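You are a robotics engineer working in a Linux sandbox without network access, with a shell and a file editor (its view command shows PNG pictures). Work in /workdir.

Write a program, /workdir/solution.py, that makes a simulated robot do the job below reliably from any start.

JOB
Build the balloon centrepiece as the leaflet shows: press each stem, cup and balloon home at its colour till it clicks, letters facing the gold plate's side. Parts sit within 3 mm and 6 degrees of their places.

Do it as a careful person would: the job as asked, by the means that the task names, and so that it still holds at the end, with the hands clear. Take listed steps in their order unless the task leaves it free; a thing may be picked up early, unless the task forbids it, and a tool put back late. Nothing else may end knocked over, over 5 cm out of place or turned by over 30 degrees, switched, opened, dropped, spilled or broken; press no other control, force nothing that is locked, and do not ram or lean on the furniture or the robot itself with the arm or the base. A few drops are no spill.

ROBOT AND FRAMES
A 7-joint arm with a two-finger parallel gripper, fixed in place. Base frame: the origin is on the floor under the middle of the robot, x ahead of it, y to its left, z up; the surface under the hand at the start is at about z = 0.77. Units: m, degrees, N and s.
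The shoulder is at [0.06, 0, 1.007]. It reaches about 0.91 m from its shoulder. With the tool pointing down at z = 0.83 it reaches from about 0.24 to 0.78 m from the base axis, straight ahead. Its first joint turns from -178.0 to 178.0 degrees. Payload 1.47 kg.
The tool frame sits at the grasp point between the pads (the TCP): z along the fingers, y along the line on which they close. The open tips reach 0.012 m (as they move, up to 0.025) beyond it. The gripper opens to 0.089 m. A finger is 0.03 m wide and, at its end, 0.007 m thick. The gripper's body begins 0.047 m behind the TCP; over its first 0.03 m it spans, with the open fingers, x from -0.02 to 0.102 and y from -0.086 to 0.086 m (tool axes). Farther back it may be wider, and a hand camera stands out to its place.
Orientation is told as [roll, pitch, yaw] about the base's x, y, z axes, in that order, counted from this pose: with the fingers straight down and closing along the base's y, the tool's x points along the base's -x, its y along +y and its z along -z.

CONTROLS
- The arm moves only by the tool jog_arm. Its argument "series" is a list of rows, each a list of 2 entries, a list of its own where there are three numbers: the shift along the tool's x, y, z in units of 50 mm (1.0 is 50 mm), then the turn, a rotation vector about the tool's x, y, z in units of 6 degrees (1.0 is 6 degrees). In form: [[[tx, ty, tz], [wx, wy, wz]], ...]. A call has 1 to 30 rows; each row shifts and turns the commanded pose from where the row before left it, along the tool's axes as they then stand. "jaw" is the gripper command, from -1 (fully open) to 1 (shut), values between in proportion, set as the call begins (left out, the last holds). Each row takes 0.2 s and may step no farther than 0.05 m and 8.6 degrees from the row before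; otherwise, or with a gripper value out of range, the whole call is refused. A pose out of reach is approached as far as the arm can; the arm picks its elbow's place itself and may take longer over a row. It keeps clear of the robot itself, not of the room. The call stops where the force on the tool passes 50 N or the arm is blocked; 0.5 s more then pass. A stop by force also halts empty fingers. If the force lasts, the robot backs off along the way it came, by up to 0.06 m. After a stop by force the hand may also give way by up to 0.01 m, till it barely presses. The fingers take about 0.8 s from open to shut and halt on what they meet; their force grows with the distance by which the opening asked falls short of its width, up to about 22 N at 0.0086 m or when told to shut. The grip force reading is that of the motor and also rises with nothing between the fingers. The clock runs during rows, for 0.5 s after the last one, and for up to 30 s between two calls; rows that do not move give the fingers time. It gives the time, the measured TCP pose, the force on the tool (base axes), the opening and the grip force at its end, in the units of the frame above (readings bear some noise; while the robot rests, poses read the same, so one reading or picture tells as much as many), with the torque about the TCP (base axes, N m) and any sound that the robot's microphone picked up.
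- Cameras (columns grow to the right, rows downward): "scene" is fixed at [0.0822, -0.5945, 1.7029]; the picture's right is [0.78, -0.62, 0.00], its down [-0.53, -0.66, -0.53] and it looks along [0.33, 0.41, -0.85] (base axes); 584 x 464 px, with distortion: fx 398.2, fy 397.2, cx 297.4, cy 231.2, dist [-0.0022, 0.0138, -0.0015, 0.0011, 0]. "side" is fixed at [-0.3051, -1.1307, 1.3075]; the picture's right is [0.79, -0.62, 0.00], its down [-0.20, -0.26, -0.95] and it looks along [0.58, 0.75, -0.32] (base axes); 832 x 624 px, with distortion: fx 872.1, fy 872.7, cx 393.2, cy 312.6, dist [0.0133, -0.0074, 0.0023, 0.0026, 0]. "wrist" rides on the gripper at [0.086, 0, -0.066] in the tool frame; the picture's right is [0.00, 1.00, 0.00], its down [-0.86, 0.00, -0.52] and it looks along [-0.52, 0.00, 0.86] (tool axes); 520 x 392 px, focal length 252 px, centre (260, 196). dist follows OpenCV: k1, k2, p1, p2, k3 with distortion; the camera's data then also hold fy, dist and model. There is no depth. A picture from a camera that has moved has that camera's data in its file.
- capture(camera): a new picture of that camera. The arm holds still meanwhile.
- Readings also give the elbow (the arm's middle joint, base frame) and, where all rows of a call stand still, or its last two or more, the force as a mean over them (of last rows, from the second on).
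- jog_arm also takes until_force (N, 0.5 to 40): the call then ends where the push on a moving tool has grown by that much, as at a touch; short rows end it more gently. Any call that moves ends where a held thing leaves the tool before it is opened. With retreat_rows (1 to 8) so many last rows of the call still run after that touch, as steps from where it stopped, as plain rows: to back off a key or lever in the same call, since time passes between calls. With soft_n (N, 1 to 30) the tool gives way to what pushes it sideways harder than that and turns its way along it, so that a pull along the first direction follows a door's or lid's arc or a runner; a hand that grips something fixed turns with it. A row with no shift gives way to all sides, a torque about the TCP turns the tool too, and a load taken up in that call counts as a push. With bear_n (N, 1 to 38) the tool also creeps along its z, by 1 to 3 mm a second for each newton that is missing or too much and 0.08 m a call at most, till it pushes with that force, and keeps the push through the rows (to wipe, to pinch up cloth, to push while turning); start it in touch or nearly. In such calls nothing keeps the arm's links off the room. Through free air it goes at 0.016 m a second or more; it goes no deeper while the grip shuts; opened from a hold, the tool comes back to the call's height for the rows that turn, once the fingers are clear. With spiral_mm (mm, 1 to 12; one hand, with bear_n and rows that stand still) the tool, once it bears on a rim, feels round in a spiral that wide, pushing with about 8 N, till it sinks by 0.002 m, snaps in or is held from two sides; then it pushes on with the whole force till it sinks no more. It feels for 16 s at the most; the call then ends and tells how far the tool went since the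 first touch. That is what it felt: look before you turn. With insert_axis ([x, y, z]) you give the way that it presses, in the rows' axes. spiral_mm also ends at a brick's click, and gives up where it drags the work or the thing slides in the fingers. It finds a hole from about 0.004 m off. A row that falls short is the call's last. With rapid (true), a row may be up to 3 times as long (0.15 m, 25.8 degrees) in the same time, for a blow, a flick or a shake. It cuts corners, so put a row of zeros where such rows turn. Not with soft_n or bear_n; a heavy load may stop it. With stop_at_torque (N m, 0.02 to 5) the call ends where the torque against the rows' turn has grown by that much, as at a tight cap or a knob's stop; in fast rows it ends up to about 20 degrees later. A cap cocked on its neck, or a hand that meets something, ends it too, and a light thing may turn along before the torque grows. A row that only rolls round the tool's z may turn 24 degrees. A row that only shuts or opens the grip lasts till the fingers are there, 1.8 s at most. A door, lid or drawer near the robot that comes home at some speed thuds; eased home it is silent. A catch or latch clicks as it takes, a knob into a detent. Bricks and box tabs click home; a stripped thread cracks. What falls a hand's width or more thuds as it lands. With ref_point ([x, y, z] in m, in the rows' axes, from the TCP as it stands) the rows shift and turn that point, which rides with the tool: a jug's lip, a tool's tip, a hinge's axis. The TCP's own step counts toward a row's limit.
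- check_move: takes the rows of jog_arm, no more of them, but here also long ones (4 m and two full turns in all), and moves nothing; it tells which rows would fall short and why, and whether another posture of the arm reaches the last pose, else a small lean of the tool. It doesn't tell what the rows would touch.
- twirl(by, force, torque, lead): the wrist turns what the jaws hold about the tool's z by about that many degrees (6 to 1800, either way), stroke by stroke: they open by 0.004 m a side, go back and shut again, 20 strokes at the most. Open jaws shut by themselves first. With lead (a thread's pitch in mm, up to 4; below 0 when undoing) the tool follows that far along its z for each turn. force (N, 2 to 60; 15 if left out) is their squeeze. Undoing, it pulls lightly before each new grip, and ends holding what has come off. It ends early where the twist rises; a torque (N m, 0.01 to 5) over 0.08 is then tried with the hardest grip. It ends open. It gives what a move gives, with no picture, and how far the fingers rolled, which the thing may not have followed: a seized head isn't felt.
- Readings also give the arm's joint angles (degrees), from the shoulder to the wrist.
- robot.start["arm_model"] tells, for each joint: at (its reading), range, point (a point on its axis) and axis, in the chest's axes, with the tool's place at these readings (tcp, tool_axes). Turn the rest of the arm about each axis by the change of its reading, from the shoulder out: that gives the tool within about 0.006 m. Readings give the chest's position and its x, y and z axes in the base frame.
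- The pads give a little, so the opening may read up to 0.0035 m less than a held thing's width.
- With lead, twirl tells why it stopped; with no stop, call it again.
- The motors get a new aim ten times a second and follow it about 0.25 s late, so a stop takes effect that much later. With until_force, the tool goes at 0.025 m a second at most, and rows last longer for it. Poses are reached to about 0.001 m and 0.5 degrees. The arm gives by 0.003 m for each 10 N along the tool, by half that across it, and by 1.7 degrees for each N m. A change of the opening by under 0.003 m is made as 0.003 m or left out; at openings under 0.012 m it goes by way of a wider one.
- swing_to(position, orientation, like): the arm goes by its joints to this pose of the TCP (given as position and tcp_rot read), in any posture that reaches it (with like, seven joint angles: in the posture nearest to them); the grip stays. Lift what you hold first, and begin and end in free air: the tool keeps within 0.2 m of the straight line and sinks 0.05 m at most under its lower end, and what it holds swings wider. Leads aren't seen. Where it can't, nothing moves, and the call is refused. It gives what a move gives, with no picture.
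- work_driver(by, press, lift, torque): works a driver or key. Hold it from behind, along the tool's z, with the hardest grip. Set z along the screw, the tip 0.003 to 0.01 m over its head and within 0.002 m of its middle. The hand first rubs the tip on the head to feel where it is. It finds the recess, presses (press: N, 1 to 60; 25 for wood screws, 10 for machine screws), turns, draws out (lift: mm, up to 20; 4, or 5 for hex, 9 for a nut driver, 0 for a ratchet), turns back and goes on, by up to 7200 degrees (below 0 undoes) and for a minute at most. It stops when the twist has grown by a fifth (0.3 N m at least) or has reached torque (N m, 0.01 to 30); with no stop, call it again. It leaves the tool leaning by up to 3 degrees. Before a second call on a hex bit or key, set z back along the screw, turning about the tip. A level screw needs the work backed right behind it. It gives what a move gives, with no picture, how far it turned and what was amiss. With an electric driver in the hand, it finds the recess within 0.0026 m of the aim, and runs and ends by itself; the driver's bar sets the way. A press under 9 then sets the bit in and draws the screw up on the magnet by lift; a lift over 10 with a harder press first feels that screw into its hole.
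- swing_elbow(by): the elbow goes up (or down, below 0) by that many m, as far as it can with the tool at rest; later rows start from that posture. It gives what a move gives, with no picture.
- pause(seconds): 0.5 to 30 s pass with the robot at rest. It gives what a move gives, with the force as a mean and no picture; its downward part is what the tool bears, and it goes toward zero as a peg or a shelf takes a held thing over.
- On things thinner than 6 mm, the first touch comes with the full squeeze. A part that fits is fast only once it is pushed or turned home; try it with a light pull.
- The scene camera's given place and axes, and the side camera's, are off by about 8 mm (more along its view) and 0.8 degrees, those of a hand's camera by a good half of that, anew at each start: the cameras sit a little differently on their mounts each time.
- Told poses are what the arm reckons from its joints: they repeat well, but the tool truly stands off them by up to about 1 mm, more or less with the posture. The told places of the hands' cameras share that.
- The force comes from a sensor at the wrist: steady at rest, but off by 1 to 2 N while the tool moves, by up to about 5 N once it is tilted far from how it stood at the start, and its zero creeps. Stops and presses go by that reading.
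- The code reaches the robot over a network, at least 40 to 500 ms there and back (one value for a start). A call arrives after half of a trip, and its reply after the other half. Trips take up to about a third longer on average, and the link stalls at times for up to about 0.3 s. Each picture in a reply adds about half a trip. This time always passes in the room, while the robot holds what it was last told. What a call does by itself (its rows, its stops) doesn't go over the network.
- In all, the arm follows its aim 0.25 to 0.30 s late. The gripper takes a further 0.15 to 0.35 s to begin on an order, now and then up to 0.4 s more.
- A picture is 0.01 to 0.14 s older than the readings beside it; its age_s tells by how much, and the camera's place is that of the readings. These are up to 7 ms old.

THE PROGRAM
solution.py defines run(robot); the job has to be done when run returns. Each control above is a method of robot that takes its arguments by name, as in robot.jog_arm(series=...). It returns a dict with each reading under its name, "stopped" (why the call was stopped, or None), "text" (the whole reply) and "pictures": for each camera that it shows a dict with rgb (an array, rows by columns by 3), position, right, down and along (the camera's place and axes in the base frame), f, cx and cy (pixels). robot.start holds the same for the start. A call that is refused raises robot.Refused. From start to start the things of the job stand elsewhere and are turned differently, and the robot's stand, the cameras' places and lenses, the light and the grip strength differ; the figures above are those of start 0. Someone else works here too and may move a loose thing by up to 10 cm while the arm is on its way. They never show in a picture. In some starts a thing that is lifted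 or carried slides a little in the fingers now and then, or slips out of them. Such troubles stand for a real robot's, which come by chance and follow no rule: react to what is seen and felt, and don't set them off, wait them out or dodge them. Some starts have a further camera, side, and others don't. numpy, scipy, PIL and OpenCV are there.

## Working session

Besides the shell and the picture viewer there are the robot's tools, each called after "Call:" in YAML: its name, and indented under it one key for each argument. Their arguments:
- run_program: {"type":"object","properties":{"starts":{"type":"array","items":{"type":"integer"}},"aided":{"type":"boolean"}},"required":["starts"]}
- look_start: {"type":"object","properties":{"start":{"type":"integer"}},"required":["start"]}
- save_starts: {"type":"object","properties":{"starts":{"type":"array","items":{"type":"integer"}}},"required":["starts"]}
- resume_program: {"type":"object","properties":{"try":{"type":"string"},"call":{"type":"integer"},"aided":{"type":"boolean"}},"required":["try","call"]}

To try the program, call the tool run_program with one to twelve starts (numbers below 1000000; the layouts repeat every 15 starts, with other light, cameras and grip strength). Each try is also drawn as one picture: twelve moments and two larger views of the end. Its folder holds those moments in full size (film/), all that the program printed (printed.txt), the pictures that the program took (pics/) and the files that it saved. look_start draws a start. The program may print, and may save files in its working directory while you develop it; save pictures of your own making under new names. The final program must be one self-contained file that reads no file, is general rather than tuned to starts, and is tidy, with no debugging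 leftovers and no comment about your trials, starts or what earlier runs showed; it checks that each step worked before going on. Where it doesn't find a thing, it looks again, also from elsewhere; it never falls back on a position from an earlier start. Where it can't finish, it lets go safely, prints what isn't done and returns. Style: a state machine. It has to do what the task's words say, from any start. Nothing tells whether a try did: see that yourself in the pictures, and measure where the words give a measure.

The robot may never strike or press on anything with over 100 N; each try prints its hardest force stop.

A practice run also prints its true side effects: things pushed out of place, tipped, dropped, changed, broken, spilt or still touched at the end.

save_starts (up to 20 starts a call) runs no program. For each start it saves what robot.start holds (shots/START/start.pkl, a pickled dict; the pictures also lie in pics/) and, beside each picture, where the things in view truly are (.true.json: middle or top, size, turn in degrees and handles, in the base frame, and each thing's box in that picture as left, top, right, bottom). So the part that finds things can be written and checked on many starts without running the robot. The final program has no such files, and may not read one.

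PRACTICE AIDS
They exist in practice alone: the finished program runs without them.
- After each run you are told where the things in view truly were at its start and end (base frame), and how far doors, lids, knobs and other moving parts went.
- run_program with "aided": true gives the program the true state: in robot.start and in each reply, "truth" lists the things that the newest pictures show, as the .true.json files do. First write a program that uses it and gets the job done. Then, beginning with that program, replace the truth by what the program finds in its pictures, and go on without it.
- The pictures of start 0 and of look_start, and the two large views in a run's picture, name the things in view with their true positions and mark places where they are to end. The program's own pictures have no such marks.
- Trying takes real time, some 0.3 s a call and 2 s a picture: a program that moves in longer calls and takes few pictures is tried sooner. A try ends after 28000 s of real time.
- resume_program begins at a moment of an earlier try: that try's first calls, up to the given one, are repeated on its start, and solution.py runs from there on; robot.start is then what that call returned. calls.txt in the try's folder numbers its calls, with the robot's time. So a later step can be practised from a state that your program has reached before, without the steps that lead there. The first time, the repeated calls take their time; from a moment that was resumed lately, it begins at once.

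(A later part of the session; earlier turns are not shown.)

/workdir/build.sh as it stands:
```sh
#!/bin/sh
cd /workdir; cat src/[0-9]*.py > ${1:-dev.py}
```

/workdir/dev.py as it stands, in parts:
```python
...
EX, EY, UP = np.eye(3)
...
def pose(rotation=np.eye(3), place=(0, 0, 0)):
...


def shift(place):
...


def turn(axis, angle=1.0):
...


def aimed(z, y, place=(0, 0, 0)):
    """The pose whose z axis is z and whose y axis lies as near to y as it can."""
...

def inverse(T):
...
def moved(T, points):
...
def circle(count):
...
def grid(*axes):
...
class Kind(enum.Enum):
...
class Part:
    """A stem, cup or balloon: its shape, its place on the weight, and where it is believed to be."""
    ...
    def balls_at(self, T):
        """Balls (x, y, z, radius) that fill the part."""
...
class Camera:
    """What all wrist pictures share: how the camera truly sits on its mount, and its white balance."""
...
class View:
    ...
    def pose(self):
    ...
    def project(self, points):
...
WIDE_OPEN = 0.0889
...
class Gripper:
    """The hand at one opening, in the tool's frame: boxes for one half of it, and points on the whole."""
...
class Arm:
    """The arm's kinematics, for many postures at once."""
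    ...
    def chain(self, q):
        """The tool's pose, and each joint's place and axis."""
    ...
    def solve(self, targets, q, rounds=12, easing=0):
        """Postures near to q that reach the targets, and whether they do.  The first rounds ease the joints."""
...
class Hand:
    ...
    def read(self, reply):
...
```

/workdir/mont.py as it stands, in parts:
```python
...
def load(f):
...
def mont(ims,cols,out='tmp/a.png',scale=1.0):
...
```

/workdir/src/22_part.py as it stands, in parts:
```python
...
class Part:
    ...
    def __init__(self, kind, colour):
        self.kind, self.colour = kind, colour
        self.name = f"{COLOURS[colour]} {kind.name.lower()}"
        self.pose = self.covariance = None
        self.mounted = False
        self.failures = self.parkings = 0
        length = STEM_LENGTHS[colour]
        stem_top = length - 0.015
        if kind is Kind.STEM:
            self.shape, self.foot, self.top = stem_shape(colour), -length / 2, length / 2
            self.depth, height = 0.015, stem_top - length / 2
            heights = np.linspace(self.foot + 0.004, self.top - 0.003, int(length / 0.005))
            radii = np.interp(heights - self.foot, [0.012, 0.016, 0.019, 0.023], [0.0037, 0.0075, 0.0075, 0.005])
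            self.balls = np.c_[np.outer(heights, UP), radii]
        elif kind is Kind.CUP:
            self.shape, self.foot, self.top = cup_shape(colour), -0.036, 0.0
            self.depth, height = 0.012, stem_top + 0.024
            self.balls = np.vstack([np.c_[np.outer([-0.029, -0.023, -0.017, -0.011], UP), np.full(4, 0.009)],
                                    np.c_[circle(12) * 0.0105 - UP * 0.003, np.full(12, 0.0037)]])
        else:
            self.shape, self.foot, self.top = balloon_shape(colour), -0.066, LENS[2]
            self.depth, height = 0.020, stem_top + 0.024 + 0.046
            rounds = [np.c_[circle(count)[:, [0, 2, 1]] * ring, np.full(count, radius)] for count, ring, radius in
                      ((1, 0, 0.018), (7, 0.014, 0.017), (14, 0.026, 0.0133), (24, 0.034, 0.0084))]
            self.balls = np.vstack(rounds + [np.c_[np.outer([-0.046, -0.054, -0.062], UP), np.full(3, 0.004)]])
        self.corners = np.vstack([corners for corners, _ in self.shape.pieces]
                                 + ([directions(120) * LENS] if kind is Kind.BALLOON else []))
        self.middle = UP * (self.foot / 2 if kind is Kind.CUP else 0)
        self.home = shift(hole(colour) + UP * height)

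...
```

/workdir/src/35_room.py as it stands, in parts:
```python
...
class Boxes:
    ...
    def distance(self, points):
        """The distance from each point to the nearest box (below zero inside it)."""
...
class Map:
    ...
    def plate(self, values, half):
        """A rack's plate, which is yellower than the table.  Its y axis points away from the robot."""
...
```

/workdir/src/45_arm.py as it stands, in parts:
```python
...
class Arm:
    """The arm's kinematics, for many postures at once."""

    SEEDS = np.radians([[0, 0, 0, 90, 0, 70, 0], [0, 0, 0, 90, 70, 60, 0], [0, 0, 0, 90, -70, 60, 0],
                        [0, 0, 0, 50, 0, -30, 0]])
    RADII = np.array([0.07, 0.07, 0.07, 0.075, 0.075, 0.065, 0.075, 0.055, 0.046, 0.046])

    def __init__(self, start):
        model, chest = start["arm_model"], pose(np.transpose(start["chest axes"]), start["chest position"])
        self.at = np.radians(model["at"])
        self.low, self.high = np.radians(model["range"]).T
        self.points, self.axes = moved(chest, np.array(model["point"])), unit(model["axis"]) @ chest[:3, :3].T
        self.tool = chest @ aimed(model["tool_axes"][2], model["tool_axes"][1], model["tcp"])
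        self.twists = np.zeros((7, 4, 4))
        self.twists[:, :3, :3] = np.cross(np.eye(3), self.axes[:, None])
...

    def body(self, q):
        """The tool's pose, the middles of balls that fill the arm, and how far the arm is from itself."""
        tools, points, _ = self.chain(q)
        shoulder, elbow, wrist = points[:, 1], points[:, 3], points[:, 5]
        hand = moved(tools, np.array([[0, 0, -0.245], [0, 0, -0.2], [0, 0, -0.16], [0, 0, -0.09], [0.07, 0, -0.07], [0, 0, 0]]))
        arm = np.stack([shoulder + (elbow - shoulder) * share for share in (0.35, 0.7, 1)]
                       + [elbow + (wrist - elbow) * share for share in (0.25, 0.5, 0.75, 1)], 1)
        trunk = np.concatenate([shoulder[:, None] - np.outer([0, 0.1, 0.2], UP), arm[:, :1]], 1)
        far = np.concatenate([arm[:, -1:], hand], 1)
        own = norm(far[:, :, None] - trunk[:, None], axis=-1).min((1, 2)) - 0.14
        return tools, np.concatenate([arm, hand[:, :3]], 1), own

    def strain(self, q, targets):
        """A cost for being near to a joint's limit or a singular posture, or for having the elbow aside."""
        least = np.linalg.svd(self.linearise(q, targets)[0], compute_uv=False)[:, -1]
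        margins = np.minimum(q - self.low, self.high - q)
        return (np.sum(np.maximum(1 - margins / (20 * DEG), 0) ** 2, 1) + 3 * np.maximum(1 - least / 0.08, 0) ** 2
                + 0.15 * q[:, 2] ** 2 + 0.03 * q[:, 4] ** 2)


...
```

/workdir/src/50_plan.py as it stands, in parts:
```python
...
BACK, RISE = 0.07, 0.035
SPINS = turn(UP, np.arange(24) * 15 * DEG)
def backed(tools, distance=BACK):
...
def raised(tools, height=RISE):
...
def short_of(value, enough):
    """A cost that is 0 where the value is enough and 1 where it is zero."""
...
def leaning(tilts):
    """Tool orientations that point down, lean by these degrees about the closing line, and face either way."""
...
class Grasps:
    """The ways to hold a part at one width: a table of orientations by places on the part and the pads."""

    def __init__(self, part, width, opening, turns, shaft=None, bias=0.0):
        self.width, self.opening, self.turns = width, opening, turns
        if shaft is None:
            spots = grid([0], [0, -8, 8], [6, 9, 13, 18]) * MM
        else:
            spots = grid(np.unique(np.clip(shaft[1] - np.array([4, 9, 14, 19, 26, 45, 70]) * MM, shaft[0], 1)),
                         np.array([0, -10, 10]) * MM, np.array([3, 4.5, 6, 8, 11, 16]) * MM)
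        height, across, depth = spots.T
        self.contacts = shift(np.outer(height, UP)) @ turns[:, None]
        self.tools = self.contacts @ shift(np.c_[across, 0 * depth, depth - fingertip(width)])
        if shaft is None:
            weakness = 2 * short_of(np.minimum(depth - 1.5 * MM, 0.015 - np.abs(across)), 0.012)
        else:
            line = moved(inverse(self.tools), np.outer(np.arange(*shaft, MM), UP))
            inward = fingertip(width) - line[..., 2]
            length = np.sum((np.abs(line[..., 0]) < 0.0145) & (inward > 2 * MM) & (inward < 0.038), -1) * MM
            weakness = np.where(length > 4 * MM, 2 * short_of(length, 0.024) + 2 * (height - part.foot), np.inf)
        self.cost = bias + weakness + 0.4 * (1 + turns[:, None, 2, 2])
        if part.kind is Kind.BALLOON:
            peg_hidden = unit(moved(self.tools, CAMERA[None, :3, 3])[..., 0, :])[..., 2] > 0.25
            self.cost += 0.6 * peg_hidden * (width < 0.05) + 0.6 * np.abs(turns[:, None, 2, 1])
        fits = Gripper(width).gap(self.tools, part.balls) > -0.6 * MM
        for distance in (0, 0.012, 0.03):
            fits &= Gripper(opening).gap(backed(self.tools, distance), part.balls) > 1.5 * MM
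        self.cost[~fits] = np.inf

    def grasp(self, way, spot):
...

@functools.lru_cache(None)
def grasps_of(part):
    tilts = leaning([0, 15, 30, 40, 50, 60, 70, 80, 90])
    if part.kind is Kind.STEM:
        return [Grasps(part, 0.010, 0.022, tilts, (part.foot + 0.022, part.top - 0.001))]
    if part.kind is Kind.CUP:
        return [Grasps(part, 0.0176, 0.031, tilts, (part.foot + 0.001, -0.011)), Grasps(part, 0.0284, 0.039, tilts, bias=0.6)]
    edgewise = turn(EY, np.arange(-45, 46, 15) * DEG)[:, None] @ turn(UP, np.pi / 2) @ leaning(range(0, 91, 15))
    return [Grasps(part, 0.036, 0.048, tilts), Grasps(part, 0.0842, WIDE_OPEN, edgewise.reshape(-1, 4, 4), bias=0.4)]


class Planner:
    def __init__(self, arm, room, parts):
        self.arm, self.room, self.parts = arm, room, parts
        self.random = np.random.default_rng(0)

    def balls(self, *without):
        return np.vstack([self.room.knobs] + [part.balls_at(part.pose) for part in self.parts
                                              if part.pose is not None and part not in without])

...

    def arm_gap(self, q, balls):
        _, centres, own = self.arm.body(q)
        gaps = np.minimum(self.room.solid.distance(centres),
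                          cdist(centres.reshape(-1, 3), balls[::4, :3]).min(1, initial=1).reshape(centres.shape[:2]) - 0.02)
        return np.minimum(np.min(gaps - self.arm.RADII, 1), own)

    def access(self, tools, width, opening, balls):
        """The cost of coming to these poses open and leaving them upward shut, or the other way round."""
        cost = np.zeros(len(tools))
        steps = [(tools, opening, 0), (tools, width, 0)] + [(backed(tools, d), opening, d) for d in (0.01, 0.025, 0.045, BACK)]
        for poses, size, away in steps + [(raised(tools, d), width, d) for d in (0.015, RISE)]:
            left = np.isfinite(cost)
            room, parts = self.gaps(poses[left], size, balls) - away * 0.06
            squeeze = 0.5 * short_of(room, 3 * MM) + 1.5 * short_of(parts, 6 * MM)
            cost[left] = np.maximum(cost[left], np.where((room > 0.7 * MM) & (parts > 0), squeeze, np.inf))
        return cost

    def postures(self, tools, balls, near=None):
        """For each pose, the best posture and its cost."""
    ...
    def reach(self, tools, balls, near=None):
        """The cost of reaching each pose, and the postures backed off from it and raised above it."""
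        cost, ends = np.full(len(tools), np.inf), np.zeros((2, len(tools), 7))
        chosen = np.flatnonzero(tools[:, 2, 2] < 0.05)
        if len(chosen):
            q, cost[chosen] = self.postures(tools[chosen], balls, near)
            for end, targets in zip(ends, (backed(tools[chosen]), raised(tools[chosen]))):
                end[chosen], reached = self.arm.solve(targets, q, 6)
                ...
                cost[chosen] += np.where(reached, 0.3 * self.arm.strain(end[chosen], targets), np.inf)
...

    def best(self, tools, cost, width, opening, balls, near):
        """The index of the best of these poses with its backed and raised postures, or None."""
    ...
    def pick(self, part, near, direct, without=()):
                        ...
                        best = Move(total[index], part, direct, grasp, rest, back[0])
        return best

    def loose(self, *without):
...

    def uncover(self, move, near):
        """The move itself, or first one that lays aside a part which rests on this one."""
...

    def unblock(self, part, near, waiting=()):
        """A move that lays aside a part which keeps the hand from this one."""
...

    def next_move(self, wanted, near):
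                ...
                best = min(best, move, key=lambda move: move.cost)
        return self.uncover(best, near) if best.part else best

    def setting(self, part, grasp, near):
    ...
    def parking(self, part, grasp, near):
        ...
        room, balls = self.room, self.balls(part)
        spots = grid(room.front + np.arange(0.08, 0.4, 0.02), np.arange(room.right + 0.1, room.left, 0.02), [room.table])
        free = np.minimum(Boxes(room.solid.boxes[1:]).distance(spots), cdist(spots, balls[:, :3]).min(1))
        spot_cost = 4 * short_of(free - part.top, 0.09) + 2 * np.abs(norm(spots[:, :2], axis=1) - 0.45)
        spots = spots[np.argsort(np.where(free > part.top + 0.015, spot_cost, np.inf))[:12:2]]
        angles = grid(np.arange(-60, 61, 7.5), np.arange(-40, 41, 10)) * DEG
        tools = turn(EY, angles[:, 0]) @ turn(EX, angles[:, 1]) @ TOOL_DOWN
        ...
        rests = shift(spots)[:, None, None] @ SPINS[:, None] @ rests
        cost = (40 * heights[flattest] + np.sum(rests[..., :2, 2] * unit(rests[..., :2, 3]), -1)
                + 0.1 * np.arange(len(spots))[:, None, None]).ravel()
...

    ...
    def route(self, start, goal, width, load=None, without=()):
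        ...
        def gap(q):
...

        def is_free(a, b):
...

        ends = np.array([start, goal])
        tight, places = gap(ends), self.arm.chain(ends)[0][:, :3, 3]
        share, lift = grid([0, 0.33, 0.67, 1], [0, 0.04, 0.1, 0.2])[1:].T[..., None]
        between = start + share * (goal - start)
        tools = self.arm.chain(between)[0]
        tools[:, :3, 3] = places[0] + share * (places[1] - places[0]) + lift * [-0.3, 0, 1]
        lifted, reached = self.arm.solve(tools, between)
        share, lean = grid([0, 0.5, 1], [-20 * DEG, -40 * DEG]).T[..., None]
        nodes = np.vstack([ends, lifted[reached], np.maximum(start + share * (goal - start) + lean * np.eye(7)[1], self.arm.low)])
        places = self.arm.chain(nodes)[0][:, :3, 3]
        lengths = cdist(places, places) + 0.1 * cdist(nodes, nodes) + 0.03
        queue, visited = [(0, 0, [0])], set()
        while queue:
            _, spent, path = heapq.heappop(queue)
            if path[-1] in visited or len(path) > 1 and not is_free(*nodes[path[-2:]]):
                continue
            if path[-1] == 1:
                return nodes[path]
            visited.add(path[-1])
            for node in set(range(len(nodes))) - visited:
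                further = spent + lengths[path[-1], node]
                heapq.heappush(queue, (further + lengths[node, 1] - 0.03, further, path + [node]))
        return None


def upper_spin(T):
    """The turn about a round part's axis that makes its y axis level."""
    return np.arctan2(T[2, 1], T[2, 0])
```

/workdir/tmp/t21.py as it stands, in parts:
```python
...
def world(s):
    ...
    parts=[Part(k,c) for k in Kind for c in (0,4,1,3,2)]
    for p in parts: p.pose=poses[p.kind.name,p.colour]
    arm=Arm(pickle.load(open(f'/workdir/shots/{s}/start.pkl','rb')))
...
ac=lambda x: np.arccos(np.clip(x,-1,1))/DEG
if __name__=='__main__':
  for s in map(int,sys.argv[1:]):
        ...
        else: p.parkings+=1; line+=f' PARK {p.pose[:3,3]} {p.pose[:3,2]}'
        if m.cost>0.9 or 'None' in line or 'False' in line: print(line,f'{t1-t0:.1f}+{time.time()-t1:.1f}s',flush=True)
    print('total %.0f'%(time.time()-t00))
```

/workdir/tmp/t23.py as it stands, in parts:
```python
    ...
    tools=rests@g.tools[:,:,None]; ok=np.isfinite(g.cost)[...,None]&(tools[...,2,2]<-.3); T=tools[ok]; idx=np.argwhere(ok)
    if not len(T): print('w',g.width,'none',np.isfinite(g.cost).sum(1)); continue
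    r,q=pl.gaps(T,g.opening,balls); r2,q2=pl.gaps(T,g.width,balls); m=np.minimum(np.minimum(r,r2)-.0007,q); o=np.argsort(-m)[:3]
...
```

```bash
cd /workdir && python3 - <<'E'
p='/workdir/src/50_plan.py'; s=open(p).read()
a=s.index("@functools.lru_cache(None)\ndef grasps_of"); b=s.index("class Planner:")
s=s[:a]+'''@functools.lru_cache(None)
def grasps_of(part):
    tilts = leaning([0, 15, 30, 40, 50, 60, 70, 80, 90, 100, 115, 130, 145])
    if part.kind is Kind.STEM:
        shaft = (part.foot + 0.022, part.top - 0.001)
        found = [Grasps(part, 0.010, 0.022, tilts, shaft), Grasps(part, 0.010, 0.015, tilts, shaft, bias=0.8),
                 Grasps(part, 0.0148, 0.023, tilts, height=part.foot + 0.0172, bias=1)]
        if part.top < 0.035:
            found.append(Grasps(part, 2 * part.top, 2 * part.top + 0.009, aimed(EX, np.array([UP, -UP])), bias=0.5))
        return found
    if part.kind is Kind.CUP:
        return [Grasps(part, 0.0176, 0.031, tilts, (part.foot + 0.001, -0.011)),
                Grasps(part, 0.0284, 0.039, tilts, bias=0.6),
                Grasps(part, 0.036, 0.046, aimed(EX, np.array([UP, -UP])), height=-0.018, bias=1.5)]
    edgewise = turn(EY, np.arange(-75, 76, 15) * DEG)[:, None] @ turn(UP, np.pi / 2) @ leaning(range(0, 151, 15))
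    return [Grasps(part, 0.036, 0.048, tilts), Grasps(part, 0.0842, WIDE_OPEN, edgewise.reshape(-1, 4, 4), bias=0.4)]


'''+s[b:]
s=s.replace("turns, shaft=None, bias=0.0):","turns, shaft=None, height=0.0, bias=0.0):")
s=s.replace("spots = grid([0], [0, -8, 8], [6, 9, 13, 18]) * MM","spots = grid([height], np.array([0, -6, 6, -11, 11]) * MM, np.array([4, 6, 9, 13, 18]) * MM)")
s=s.replace("for distance in (0, 0.012, 0.03):\n            fits &= Gripper(opening).gap(backed(self.tools, distance), part.balls) > 1.5 * MM",
"for distance in (0, 0.012, 0.03):\n            fits &= Gripper(opening).gap(backed(self.tools, distance), part.balls) > 1.5 * MM")
s=s.replace("fits = Gripper(width).gap(self.tools, part.balls) > -0.6 * MM","fits = Gripper(width).gap(self.tools, part.balls) > -0.8 * MM")
s=s.replace("tools[:, 2, 2] < 0.05","tools[:, 2, 2] < 0.3")
a=s.index("    def uncover("); b=s.index("    def unblock(")
s=s[:a]+'''    def lifting(self, part, grasp):
        """The pose to which a grasped part is lifted, on the line that least disturbs its neighbours."""
        tool = part.pose @ grasp.tool
        slants = np.vstack([np.zeros(3), circle(8) * 0.5, circle(8) * 1.1])
        if part.pose[2, 2] > 0.95:
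            return raised(tool)
        ways = shift((UP + slants) * RISE * np.array([0.25, 0.5, 0.75, 1])[:, None, None]) @ tool
        gaps = self.gaps(ways.reshape(-1, 4, 4), grasp.width, self.balls(part), part.balls_at(inverse(grasp.tool)))
        return ways[-1, np.argmax(np.minimum(gaps.min(0).reshape(4, -1).min(0), MM) - 2 * MM * norm(slants, axis=1))]

'''+s[b:]
s=s.replace("        return self.uncover(best, near) if best.part else best\n","        return best\n")
s=s.replace("np.arange(-40, 41, 10)) * DEG","np.arange(-60, 61, 10)) * DEG")
s=s.replace("np.arange(room.right + 0.1, room.left, 0.02)","np.arange(room.right + 0.1, room.left - 0.05, 0.02)")
s=s.replace("spot_cost = 4 * short_of(free - part.top, 0.09) + 2 * np.abs(norm(spots[:, :2], axis=1) - 0.45)",
"spot_cost = (4 * short_of(free - part.top, 0.08) + 2 * np.abs(norm(spots[:, :2], axis=1) - 0.45)\n                     + 0.5 * norm(spots - part.pose[:3, 3], axis=1))")
a=s.index("        ends = np.array([start, goal])"); b=s.index("def upper_spin")
s=s[:a]+'''        ends = np.array([start, goal])
        tight, places = gap(ends), self.arm.chain(ends)[0][:, :3, 3]
        share, lift = grid([0, 0.33, 0.67, 1], [0.04, 0.1, 0.2]).T[..., None]
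        between = start + share * (goal - start)
        tools = self.arm.chain(between)[0]
        tools[:, :3, 3] = places[0] + share * (places[1] - places[0]) + lift * [-0.3, 0, 1]
        lifted, reached = self.arm.solve(tools, between)
        share, lean = grid([0, 0.5, 1], [-15 * DEG, -35 * DEG]).T[..., None]
        nodes = np.vstack([ends, lifted[reached], start + share * (goal - start) + lean * np.eye(7)[1]])
        for _ in range(4):
            nodes = np.vstack([ends, np.clip(nodes[2:], self.arm.low + 4 * DEG, self.arm.high - 4 * DEG)])
            nodes = nodes[np.r_[True, True, gap(nodes[2:]) > np.minimum(tight.min(), 0.02)]]
            places = self.arm.chain(nodes)[0][:, :3, 3]
            path = shortest_path(cdist(places, places) + 0.1 * cdist(nodes, nodes) + 0.03, lambda pair: is_free(*nodes[pair]))
            if path:
                return nodes[path]
            nodes = np.vstack([nodes, self.random.choice(nodes, 20) + self.random.normal(0, 20 * DEG, (20, 7))])
        return None


def shortest_path(lengths, is_free):
    """The nodes on the shortest way from node 0 to node 1 along free links, or None."""
    queue, visited = [(0, 0, [0])], set()
    while queue:
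        _, spent, path = heapq.heappop(queue)
        if path[-1] in visited or len(path) > 1 and not is_free(path[-2:]):
            continue
        if path[-1] == 1:
            return path
        visited.add(path[-1])
        for node in set(range(len(lengths))) - visited:
            further = spent + lengths[path[-1], node]
            heapq.heappush(queue, (further + lengths[node, 1], further, path + [node]))
    return None


'''+s[b:]
open(p,'w').write(s)
p='/workdir/src/35_room.py'; s=open(p).read()
s+='''
    def settled(self, part, T):
        """A part's pose, lifted if need be so that it does not sink into the table or a rack's plate."""
        corners = moved(T, part.corners)
        sunk = -Boxes(self.solid.boxes[:1] + self.low_things[:2]).distance(corners).min()
        return shift(UP * np.clip(sunk, 0, 3 * MM)) @ T
'''
open(p,'w').write(s)
E
sed -i 's/for p in parts: p.pose=poses\[p.kind.name,p.colour\]/for p in parts: p.pose=room.settled(p,poses[p.kind.name,p.colour])/; s/if m.cost>0.9 or/if m.cost>1.5 or/' tmp/t21.py
./build.sh; export OMP_NUM_THREADS=1; python3 tmp/t21.py 1 4 6 8 > tmp/o1.txt 2>&1 & python3 tmp/t21.py 2 10 12 14 > tmp/o2.txt 2>&1; wait; cat tmp/o1.txt tmp/o2.txt
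```

```text
start 1 [ 0.45 -0.12]
S4 tilt  94 c4.4 w15 phi90 psi0 pick4 cam- r1:2 r2:4 PARK [ 0.31 -0.19  0.78] [-0.87  0.5   0.  ] 1.2+0.7s
S4 tilt  90 c2.0 w10 phi80 psi0 pick10 cam+ r1:2 r2:3 press0 r3:3 0.3+0.4s
B3 tilt  88 c2.7 w84 phi64 psi-30 pick48 cam- r1:3 r2:4 press0 r3:3 yaw-0 tw:True 3.5+1.7s
B1 tilt  98 c2.9 w84 phi105 psi0 pick7 cam+ r1:2 r2:2 PARK [ 0.31 -0.21  0.79] [-0.93  0.25 -0.26] 1.0+0.9s
B1 tilt 105 c2.0 w84 phi52 psi-30 pick58 cam- r1:3 r2:4 press0 r3:2 yaw-0 tw:True 1.0+1.5s
FAIL ['teal balloon']
total 31
start 4 [ 0.61 -0.11]
S0 tilt  95 c2.4 w10 phi80 psi0 pick15 cam+ r1:3 r2:3 press0 r3:2 1.2+0.3s
FAIL ['blue stem']
B3 tilt 159 c1.6 w84 phi104 psi-15 pick59 cam- r1:3 r2:4 press0 r3:4 yaw0 tw:True 1.4+0.9s
B1 tilt 100 c3.7 w84 phi64 psi60 pick62 cam- r1:2 r2:4 press0 r3:3 yaw15 tw:True 0.4+1.3s
B2 tilt 102 c3.4 w84 phi133 psi15 pick33 cam+ r1:2 r2:3 PARK [ 0.44 -0.11  0.79] [-0.69 -0.68 -0.25] 0.7+1.3s
B2 tilt 104 c1.9 w84 phi90 psi0 pick15 cam+ r1:3 r2:4 press0 r3:3 yaw0 tw:True 1.2+0.9s
total 27
start 6 [ 0.64 -0.09]
C0 tilt  82 c1.7 w28 phi30 psi0 pick52 cam- r1:2 r2:3 press0 r3:2 0.7+0.2s
B4 tilt 121 c2.4 w84 phi75 psi0 pick47 cam- r1:3 r2:3 press0 r3:3 yaw0 tw:True 1.3+1.2s
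B1 tilt 100 c2.7 w84 phi104 psi15 pick5 cam- r1:2 r2:4 press0 r3:3 yaw0 tw:True 1.2+1.2s
B2 tilt  93 c3.4 w84 phi135 psi0 pick42 cam+ r1:3 r2:3 PARK [ 0.44 -0.11  0.79] [-0.5   0.87  0.  ] 0.6+1.3s
B2 tilt  90 c1.6 w84 phi30 psi0 pick60 cam- r1:4 r2:3 press0 r3:2 yaw0 tw:True 1.4+1.1s
total 28
start 8 [ 0.43 -0.02]
S4 tilt  94 c4.2 w10 phi70 psi0 pick24 cam+ r1:2 r2:3 press0 r3:2 2.5+0.4s
FAIL ['pink stem']
B4 tilt  86 c2.1 w84 phi60 psi45 pick31 cam+ r1:2 r2:3 press0 r3:2 yaw-15 tw:True 1.3+0.8s
B3 tilt  89 c1.6 w84 phi61 psi15 pick28 cam- r1:3 r2:5 press0 r3:2 yaw-0 tw:True 1.3+0.9s
B1 tilt  95 c1.4 w84 phi64 psi-30 pick37 cam- r1:2 r2:None press0 r3:3 yaw-60 tw:True 2.0+4.8s
B2 tilt  91 c4.1 w84 phi64 psi60 pick60 cam- r1:3 r2:6 PARK [0.29 0.08 0.79] [-0.99 -0.01  0.13] 0.8+1.9s
B2 tilt  83 c2.8 w84 phi52 psi45 pick46 cam- r1:4 r2:4 press0 r3:2 yaw-45 tw:True 0.9+1.2s
total 34
start 2 [0.66 0.02]
S4 tilt  94 c2.3 w10 phi70 psi0 pick24 cam+ r1:3 r2:4 press0 r3:3 1.1+0.4s
FAIL ['pink stem']
C1 tilt  91 c1.7 w28 phi90 psi0 pick15 cam+ r1:2 r2:3 press0 r3:3 0.3+0.2s
B4 tilt 101 c2.6 w36 phi115 psi0 pick16 cam- r1:3 r2:3 PARK [ 0.49 -0.07  0.81] [-1.    0.01 -0.08] 0.8+0.9s
B2 tilt  91 c4.6 w84 phi139 psi30 pick58 cam+ r1:3 r2:4 PARK [ 0.49 -0.07  0.79] [-0.7  -0.68 -0.22] 0.7+1.3s
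B2 tilt 103 c1.8 w84 phi90 psi0 pick15 cam+ r1:3 r2:3 press12 r3:3 yaw-0 tw:True 1.3+0.9s
total 27
start 10 [ 0.51 -0.11]
B1 tilt 103 c1.7 w84 phi104 psi15 pick2 cam- r1:2 r2:None press0 r3:3 yaw0 tw:True 0.8+6.6s
B3 tilt 122 c2.2 w84 phi104 psi-15 pick21 cam- r1:3 r2:5 press0 r3:3 yaw0 tw:True 1.7+1.5s
total 33
start 12 [0.49 0.09]
S4 tilt  96 c2.4 w10 phi60 psi0 pick39 cam+ r1:3 r2:5 press0 r3:3 0.8+0.4s
B3 tilt  65 c1.8 w84 phi33 psi15 pick36 cam- r1:4 r2:4 press0 r3:2 yaw-0 tw:True 1.6+1.0s
B2 tilt  95 c2.5 w84 phi90 psi15 pick7 cam- r1:3 r2:5 press0 r3:3 yaw30 tw:True 1.3+1.2s
total 28
start 14 [0.56 0.02]
B1 tilt 103 c2.0 w84 phi104 psi15 pick10 cam- r1:2 r2:5 press0 r3:4 yaw0 tw:True 3.0+1.1s
B3 tilt  93 c2.2 w84 phi77 psi30 pick24 cam+ r1:3 r2:5 press0 r3:3 yaw0 tw:True 1.2+1.1s
total 28
```

```bash
cd /workdir && sed -i "s/print('w',g.width,'none',np.isfinite(g.cost).sum(1))/print('w',g.width,'none',np.isfinite(g.cost).sum())/" tmp/t23.py && python3 tmp/t23.py "[(2,0),(4,1),(8,0),(1,14)]"
```

```text
== 2 pink stem [621.88 404.76 786.23] [-0.05  0.99 -0.13] [0.97 0.08 0.25]
w 0.01 0 0
[[22.   66.   11.   -1.51  0.6   6.91 15.01  1.23   inf  0.  ]
 [ 9.   60.   11.   -1.51  0.6   6.91 15.01  1.23   inf  0.  ]
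 [ 9.   42.   11.   -1.76  1.27 11.83 15.01  1.22   inf  0.  ]]
w 0.01 0 0
[[22.   48.   11.    0.5   1.27 12.64 15.01  2.02   inf  0.  ]
 [ 9.   42.   11.    0.5   1.27 12.64 15.01  2.02   inf  0.  ]
 [22.   66.   11.   -0.16  0.6   8.08 15.01  2.03   inf  0.  ]]
w 0.0148 0 0
[[21.   20.   11.   -2.43 -1.19 18.33 16.79  2.65   inf  0.  ]
 [ 8.   15.   11.   -2.43 -1.19 18.33 16.79  2.65   inf  0.  ]
 [ 8.    5.   11.   -2.55 -0.53 19.6  16.79  2.65   inf  0.  ]]
w 0.055 none 0
== 4 blue stem [568.7  169.77 784.69] [ 0.04  1.   -0.08] [ 0.94 -0.07 -0.33]
w 0.01 0 0
[[23.   48.   11.   -5.99 -1.04 -3.84 25.03  1.64   inf  0.15]
 [10.   42.   11.   -5.99 -1.04 -3.84 25.03  1.64   inf  0.15]
 [24.   48.   11.   -6.35 -1.8  -4.45 37.96  1.73   inf  0.07]]
w 0.01 0 0
[[23.   48.   11.   -3.33 -1.04 -3.86 25.03  2.44   inf  0.15]
 [10.   42.   11.   -3.33 -1.04 -3.86 25.03  2.44   inf  0.15]
 [11.   42.   11.   -3.73 -2.1  -4.47 37.96  2.53   inf  0.07]]
w 0.0148 0 0
[[22.   15.   11.   -4.5  -2.03 -3.43 15.85  2.72   inf  0.03]
 [ 9.   20.   11.   -4.5  -2.03 -3.43 15.85  2.72   inf  0.03]
 [22.    5.   11.   -4.55 -1.58 -1.78 15.85  2.72   inf  0.02]]
w 0.055 none 0
== 8 pink stem [415.85 349.45 784.95] [ 0.35  0.93 -0.09] [ 0.91 -0.32  0.25]
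w 0.01 0 0
[[ 2.   30.   10.   -4.46 -3.7  -4.62 69.35  0.79   inf   inf]
 [22.   48.    9.   -4.72 -4.19 -4.27 44.83  1.22   inf  0.08]
 [ 9.   42.    9.   -4.72 -4.19 -4.27 44.83  1.22   inf  0.08]]
w 0.01 0 0
[[ 2.   30.   10.   -3.98 -3.7  -1.32 69.35  1.59   inf   inf]
 [22.   48.    9.   -3.59 -4.19 -2.75 44.83  2.02   inf  0.08]
 [ 9.   42.    9.   -3.59 -4.19 -2.75 44.83  2.02   inf  0.08]]
w 0.0148 0 0
[[ 6.   20.   11.   -2.26 -0.58 -2.35 29.2   2.52   inf   inf]
 [19.   15.   11.   -2.26 -0.58 -2.35 29.2   2.52   inf  0.01]
 [18.   15.   11.   -3.05 -0.82 -0.52 38.03  2.45   inf  0.01]]
w 0.055 none 0
== 1 teal balloon [ 738.82 -441.11  790.08] [ 0.34 -0.94  0.01] [ 0.02  0.   -1.  ]
w 0.036 none 648
w 0.0842 142 124
[[ 8.   15.    0.   15.85 14.26 30.   31.34  2.68  0.     inf]
 [43.   20.    0.   14.91 14.03 30.   61.28  2.75  0.     inf]
 [30.   15.    0.   15.55 13.96 30.   31.28  2.67  0.     inf]]
```

```bash
cd /workdir && python3 - <<'E'
p='/workdir/src/22_part.py'; s=open(p).read()
s=s.replace("self.top - 0.003, int","self.top - 0.005, int").replace("[-0.029, -0.023, -0.017, -0.011]","[-0.0275, -0.022, -0.0165, -0.011]"); open(p,'w').write(s)
p='/workdir/src/50_plan.py'; s=open(p).read()
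s=s.replace("(40 * heights[flattest]","(150 * heights[flattest]"); open(p,'w').write(s)
E
./build.sh; cat > tmp/t24.py <<'E'
import sys; sys.path.insert(0,'/workdir'); sys.path.insert(0,'/workdir/tmp')
from t21 import *
arm,room,parts=world(1); pl=Planner(arm,room,parts); p=parts[14]; balls=pl.balls(p); g=grasps_of(p)[1]; print(room.back,room.right,room.front,[ (T[:3,3],h) for T,h in room.tall_things[2:]])
rests=p.pose@SPINS[::12]; tools=rests@g.tools[:,:,None]; ok=np.isfinite(g.cost)[...,None]&(tools[...,2,2]<-.3); T=tools[ok]; idx=np.argwhere(ok)
q,c=pl.postures(T,balls); r=pl.reach(T,balls)[0]; a=pl.access(T,g.width,g.opening,balls); print(np.isfinite(c).sum(),np.isfinite(r).sum(),np.isfinite(a).sum(),(np.isfinite(c)&np.isfinite(a)).sum())
f=np.isfinite(r); rr,_=pl.gaps(T[f],g.opening,balls); o=np.argsort(-rr)[:5]; print(np.c_[idx[f][o],rr[o]*1e3,T[f][o,:3,2],T[f][o,:3,0],r[f][o]])
E
python3 tmp/t24.py; python3 mont.py 3 1 runs/012_start1/b0[0-2].pkl shots/1/pics/000_scene.png runs/012_start1/h03.pkl 2>&1 | tail -1; ls runs/012_start1
```

```text
0.7925 -0.575 0.21250000000000002 [(array([1.39, 0.  , 1.5 ]), array([0.61, 2.  , 1.5 ])), (array([ 1.1 , -1.39,  0.6 ]), array([0.9 , 0.61, 0.6 ])), (array([0.64, 0.73, 0.64]), array([0.21, 0.18, 0.64]))]
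409 409 121 61
[[ 8.   15.    0.   15.85  0.52  0.04 -0.85 -0.85 -0.07 -0.52  2.11]
 [30.   15.    0.   15.55  0.51 -0.09 -0.85 -0.84  0.15 -0.52  0.52]
 [ 8.   16.    0.   14.15  0.52  0.04 -0.85 -0.85 -0.07 -0.52  2.31]
 [30.   16.    0.   13.84  0.51 -0.09 -0.85 -0.84  0.15 -0.52  0.56]
 [30.    5.    0.   12.95  0.51 -0.09 -0.85 -0.84  0.15 -0.52  0.37]]
FileNotFoundError: [Errno 2] No such file or directory: 'runs/012_start1/b0[0-2].pkl'
T.pkl
b11.pkl
b12.pkl
b13.pkl
b14.pkl
calls.txt
film
film.png
h00.pkl
h01.pkl
h02.pkl
h03.pkl
pics
printed.txt
s09.pkl
s10.pkl
solution.py
start.pkl
w04.pkl
w05.pkl
w06.pkl
w07.pkl
w08.pkl
```

```bash
cd /workdir && cat > tmp/t25.py <<'E'
import sys; sys.path.insert(0,'/workdir')
from dv import *
import mont
ims=[]
for s,cam in ((0,'scene'),(3,'scene'),(7,'scene'),(9,'scene')):
    st=pickle.load(open(f'/workdir/shots/{s}/start.pkl','rb')); arm=Arm(st); pic=st['pictures'][cam]; v=View(pic,Camera())
    im=cv2.resize(pic['rgb'][:,:,::-1],None,fx=2,fy=2,interpolation=cv2.INTER_CUBIC)
    T,P,A=arm.chain(arm.at); hand=moved(T,np.outer([-0.245,-0.2,-0.16],UP))
    C=np.vstack([P[5]-np.outer([0,.07,.14,.21,.28],A[4]),P[3],P[1]+np.outer([0,.1,.2],A[2]),hand]); R=[.06,.06,.055,.055,.055,.07,.07,.07,.07,.05,.046,.046]
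    for c,r in zip(C,R):
        d=(c-v.pose[:3,3])@v.pose[:3,2]; cv2.circle(im,tuple((v.project(c[None])[0]*2).astype(int).tolist()),int(r*v.focal/d*2),(0,0,255),1)
    for u in v.project(moved(T,Gripper(WIDE_OPEN).points)): cv2.circle(im,tuple((u*2).astype(int).tolist()),1,(0,255,0),-1)
    ims.append(im[:520,:760])
mont.mont(ims,2)
E
python3 tmp/t25.py
```

```text
(no output)
```

View /workdir/tmp/a.png

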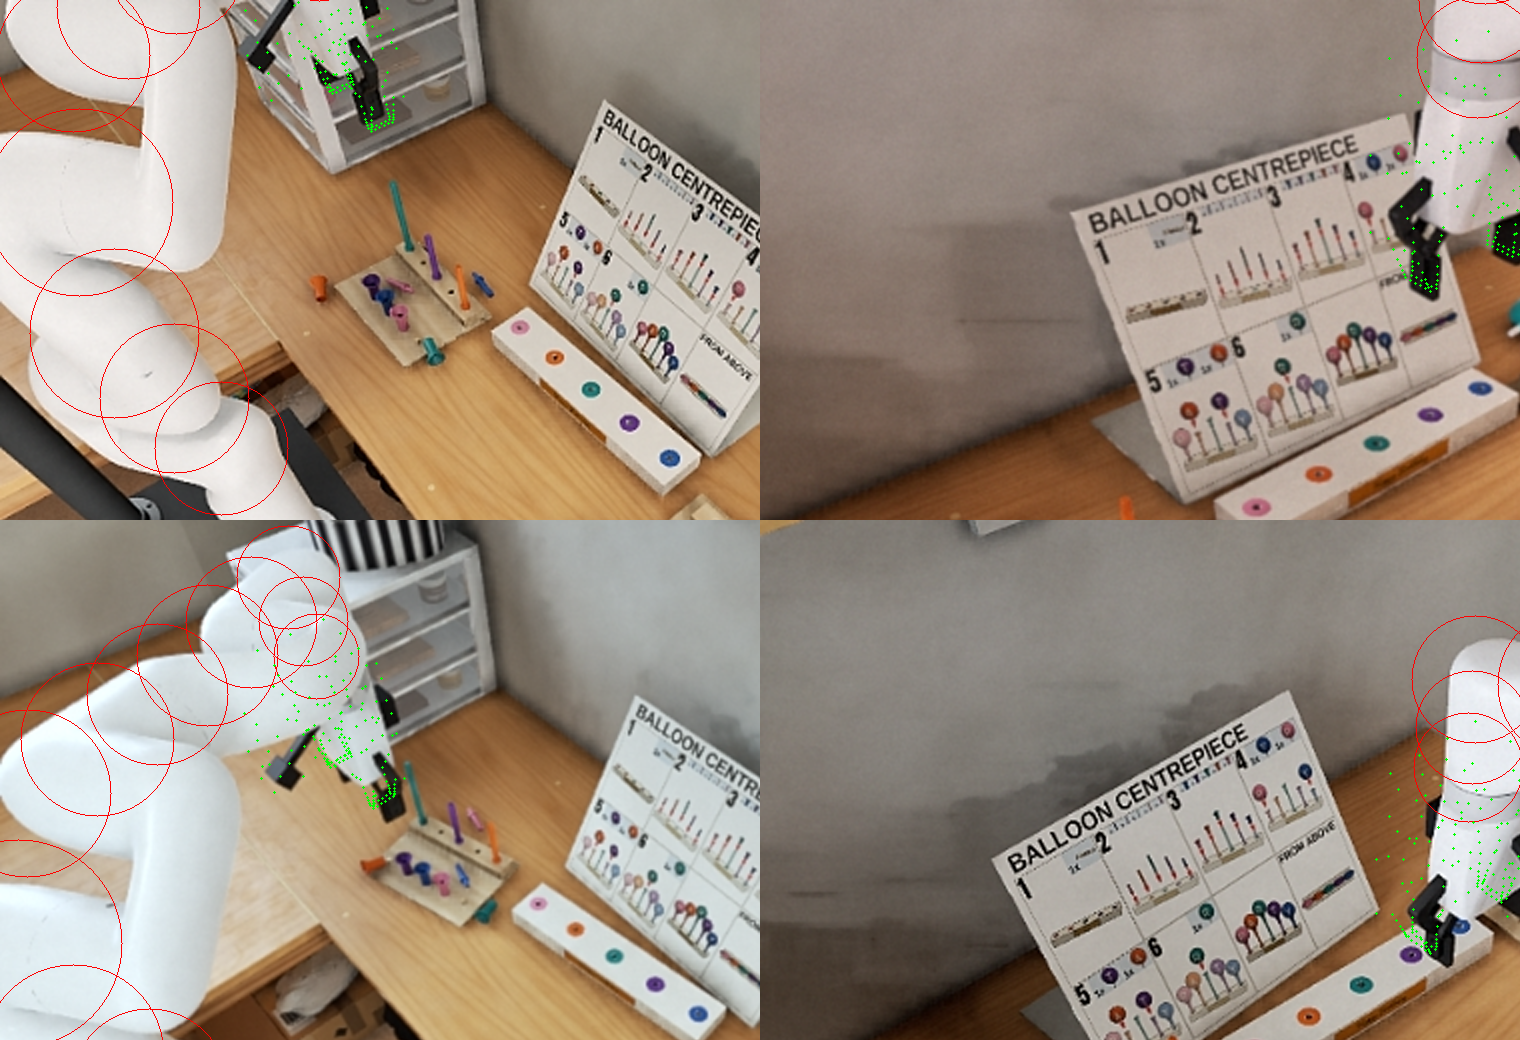

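```bash
cd /workdir && python3 - <<'E'
p='/workdir/src/45_arm.py'; s=open(p).read()
a=s.index("    def body(self"); b=s.index("    def strain(")
s=s[:a]+'''    def body(self, q):
        """The middles of balls that fill the arm, and how far the hand stays from the robot's trunk."""
        tools, points, axes = self.chain(q)
        arm = np.stack([points[:, joint] + axes[:, axis] * along for joint, axis, along, _ in self.BALLS], 1)
        hand = moved(tools, np.array([[0, 0, -0.09], [0.07, 0, -0.07], [0, 0, 0]]))
        trunk = np.concatenate([points[:, :1] - np.outer([0, 0.1, 0.2], UP), arm[:, :1]], 1)
        far = np.concatenate([arm[:, -5:], hand], 1)
        return arm, norm(far[:, :, None] - trunk[:, None], axis=-1).min((1, 2)) - 0.135

'''+s[b:]
s=s.replace('''    RADII = np.array([0.07, 0.07, 0.07, 0.075, 0.075, 0.065, 0.075, 0.055, 0.046, 0.046])
''','''    # Each ball: the joint it is measured from, the joint along whose axis, how far, and its radius.
    BALLS = [(1, 2, 0.1, 0.07), (1, 2, 0.2, 0.07), (3, 3, 0.06, 0.065), (3, 3, -0.06, 0.065), (5, 4, -0.28, 0.055),
             (5, 4, -0.21, 0.055), (5, 4, -0.14, 0.055), (5, 4, -0.07, 0.062), (5, 5, 0.04, 0.055),
             (5, 5, -0.04, 0.055), (6, 6, -0.095, 0.055), (6, 6, -0.05, 0.046), (6, 6, -0.01, 0.046)]
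    RADII = np.array(BALLS)[:, 3]
''')
open(p,'w').write(s)
p='/workdir/src/50_plan.py'; s=open(p).read()
a=s.index("    def arm_gap("); b=s.index("    def access(")
s=s[:a]+'''    def arm_gap(self, q, balls):
        centres, own = self.arm.body(q)
        parts = np.min(cdist(centres.reshape(-1, 3), balls[::4, :3]) - balls[::4, 3], 1) - 5 * MM
        gaps = np.minimum(self.room.solid.distance(centres), parts.reshape(centres.shape[:2]))
        return np.minimum(np.min(gaps - self.arm.RADII, 1), own)

'''+s[b:]
open(p,'w').write(s)
E
./build.sh; export OMP_NUM_THREADS=1; sed -i 's/if m.cost>1.5 or/if m.cost>2.6 or not m.direct or/' tmp/t21.py; python3 tmp/t21.py 1 4 6 8 > tmp/o1.txt 2>&1 & python3 tmp/t21.py 2 10 12 14 > tmp/o2.txt 2>&1; wait; cat tmp/o1.txt tmp/o2.txt
```

```text
start 1 [ 0.45 -0.12]
S4 tilt  94 c4.4 w15 phi90 psi0 pick4 cam- r1:2 r2:4 PARK [ 0.31 -0.19  0.78] [-0.87  0.5   0.  ] 1.4+0.8s
B3 tilt  88 c2.6 w84 phi64 psi-30 pick48 cam- r1:3 r2:4 press0 r3:3 yaw-0 tw:True 3.3+1.8s
B1 tilt  98 c2.9 w84 phi105 psi0 pick7 cam+ r1:2 r2:3 PARK [ 0.31 -0.21  0.79] [-1.  0. -0.] 1.0+0.9s
B2 tilt  90 c4.4 w84 phi111 psi-45 pick31 cam- r1:3 r2:4 PARK [ 0.31 -0.21  0.79] [0. 1. 0.] 0.6+1.2s
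total 34
start 4 [ 0.61 -0.11]
FAIL ['blue stem']
B1 tilt 100 c3.7 w84 phi64 psi60 pick62 cam- r1:2 r2:4 press0 r3:3 yaw15 tw:True 0.4+1.1s
B2 tilt 102 c3.4 w84 phi133 psi15 pick33 cam+ r1:2 r2:3 PARK [ 0.44 -0.11  0.79] [-0.69 -0.68 -0.25] 0.6+1.2s
total 24
start 6 [ 0.64 -0.09]
B1 tilt 100 c2.7 w84 phi104 psi15 pick5 cam- r1:2 r2:4 press0 r3:3 yaw0 tw:True 1.0+1.1s
B2 tilt  93 c3.4 w84 phi135 psi0 pick42 cam+ r1:3 r2:3 PARK [ 0.44 -0.11  0.79] [-0.5   0.87  0.  ] 0.6+1.2s
total 25
start 8 [ 0.43 -0.02]
S4 tilt  94 c4.2 w10 phi70 psi0 pick24 cam+ r1:2 r2:3 press0 r3:2 2.4+0.3s
FAIL ['pink stem']
B1 tilt  95 c1.4 w84 phi64 psi-30 pick37 cam- r1:2 r2:None press0 r3:3 yaw-60 tw:True 1.9+4.4s
B2 tilt  91 c4.0 w84 phi64 psi60 pick60 cam- r1:3 r2:7 PARK [0.29 0.08 0.79] [-1.  0.  0.] 0.8+2.8s
B2 tilt  90 c3.0 w84 phi41 psi30 pick60 cam- r1:2 r2:4 press0 r3:2 yaw-45 tw:True 1.3+1.3s
total 33
start 2 [0.66 0.02]
FAIL ['pink stem']
B4 tilt 101 c2.6 w36 phi115 psi0 pick16 cam- r1:3 r2:3 PARK [ 0.49 -0.03  0.8 ] [-0.95 -0.17 -0.27] 0.8+0.9s
B2 tilt  91 c4.6 w84 phi128 psi45 pick58 cam+ r1:3 r2:4 PARK [ 0.49 -0.07  0.79] [-0.71 -0.71 -0.  ] 0.7+1.4s
total 28
start 10 [ 0.51 -0.11]
B1 tilt 103 c1.7 w84 phi104 psi15 pick2 cam- r1:2 r2:None press0 r3:3 yaw0 tw:True 0.7+5.9s
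total 28
start 12 [0.49 0.09]
total 24
start 14 [0.56 0.02]
total 26
```

```bash
cd /workdir && python3 tmp/t23.py "[(2,0),(4,1),(8,0)]" | grep -A3 -E "==|0.055"| grep -vE "^w 0.01|--"; cat > tmp/t24.py <<'E'
import sys; sys.path.insert(0,'/workdir'); sys.path.insert(0,'/workdir/tmp')
from t21 import *
p=Part(Kind.STEM,0); g=grasps_of(p)[3]; print(g.cost[0]); print(Gripper(g.width).gap(g.tools[0],p.balls)*1e3, Gripper(g.opening).gap(g.tools[0],p.balls)*1e3)
orig=Planner.route
def route(self,a,b,w,load=None,without=()):
    r=orig(self,a,b,w,load,without)
    if r is None:
        q=np.array([a,b]); B=self.balls(*without); print('NOROUTE',np.degrees(q).round(),self.gaps(self.arm.chain(q)[0],w,B,load)*1e3,self.arm_gap(q,B)*1e3,self.arm.chain(q)[0][:,:3,2:])
    return r
Planner.route=route
sys.argv=['',8,10]; __name__='__main__'; src=open('/workdir/tmp/t21.py').read(); exec(src[src.index("if __name__"):].replace("m.cost>2.6 or not m.direct or",""))
E
python3 tmp/t24.py
```

```text
== 2 pink stem [621.88 404.76 786.23] [-0.05  0.99 -0.13] [0.97 0.08 0.25]
[[ 9.   60.   11.   -1.51  0.6   6.91 15.01  1.23   inf  0.  ]
 [22.   66.   11.   -1.51  0.6   6.91 15.01  1.23   inf  0.  ]
w 0.055 0 0
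[[ 1.   15.   12.    1.09 -0.13 15.48  7.63  2.15   inf  1.13]
 [ 0.   10.   12.    1.09 -0.13 10.48  7.63  2.15   inf  1.56]
 [ 1.    5.   12.    1.09 -0.13 10.48  7.63  2.15   inf  1.56]]
== 4 blue stem [568.7  169.77 784.69] [ 0.04  1.   -0.08] [ 0.94 -0.07 -0.33]
[[10.   42.   11.   -5.99 -1.04 -3.84 25.03  1.64   inf  0.15]
 [23.   48.   11.   -5.99 -1.04 -3.84 25.03  1.64   inf  0.15]
w 0.055 0 0
[[ 1.   15.   12.    1.81  0.33 13.89  4.53  2.15   inf  0.  ]
 [ 0.   20.   12.    1.81  0.33 13.89  4.53  2.15   inf  0.  ]
 [ 1.    5.   12.   -0.45  0.08 18.84  4.53  2.15   inf  0.  ]]
== 8 pink stem [415.85 349.45 784.95] [ 0.35  0.93 -0.09] [ 0.91 -0.32  0.25]
[[ 3.   30.   10.   -3.97 -3.73 -4.29 60.99  0.93   inf   inf]
 [ 2.   30.   10.   -4.46 -3.7  -4.29 69.35  0.79   inf   inf]
w 0.055 0 0
[[ 1.   15.   11.   -4.46 -3.85 -3.76 15.86  2.15   inf  0.01]
 [ 0.   20.   11.   -4.46 -3.85 -3.76 15.86  2.15   inf  0.01]
 [ 0.   21.   11.   -4.87 -3.78 -4.6  15.86  1.79   inf  0.01]]
[2.15 1.68 1.18 0.9  0.9  2.15 1.68 1.18 1.03 1.03 2.15 1.68 1.18 1.03 1.03 2.15 1.79 1.79 1.79 1.79 2.15 1.79 1.79 1.79 1.79]
[-0. -0. -0. -0. -0. -0. -0. -0. -0. -0. -0. -0. -0. -0. -0. -0. -0. -0. -0. -0. -0. -0. -0. -0. -0.] [4.5 4.5 4.5 4.5 4.5 4.5 4.5 4.5 4.5 4.5 4.5 4.5 4.5 4.5 4.5 4.5 4.5 4.5 4.5 4.5 4.5 4.5 4.5 4.5 4.5]
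start 8 [ 0.43 -0.02]
FAIL ['pink stem']
NOROUTE [[ -79.   14.    2.  128.   53.   48. -122.]
 [  -8.  -41.   -1.  166.   89.   43.   31.]] [[23.9  30.  ]
 [23.9   7.26]] [143.8   38.88] [[[ 0.6   0.27]
  [ 0.08 -0.43]
  [-0.8   0.83]]

 [[ 0.69  0.43]
  [ 0.58  0.05]
  [-0.43  0.99]]]
B1 tilt  95 c1.4 w84 phi64 psi-30 pick37 cam- r1:2 r2:None press0 r3:3 yaw-60 tw:True 1.9+4.4s
total 34
start 10 [ 0.51 -0.11]
NOROUTE [[ -60.   49.    6.   68.   -5.   61. -158.]
 [   7.   -6.    1.  166. -156.   86.    7.]] [[29.01 30.  ]
 [29.01 12.45]] [122.91  66.77] [[[ 0.01  0.44]
  [-0.03 -0.57]
  [-1.    0.83]]

 [[ 0.93  0.52]
  [-0.28 -0.04]
  [ 0.25  1.  ]]]
B1 tilt 103 c1.7 w84 phi104 psi15 pick2 cam- r1:2 r2:None press0 r3:3 yaw0 tw:True 0.7+6.5s
total 32
```

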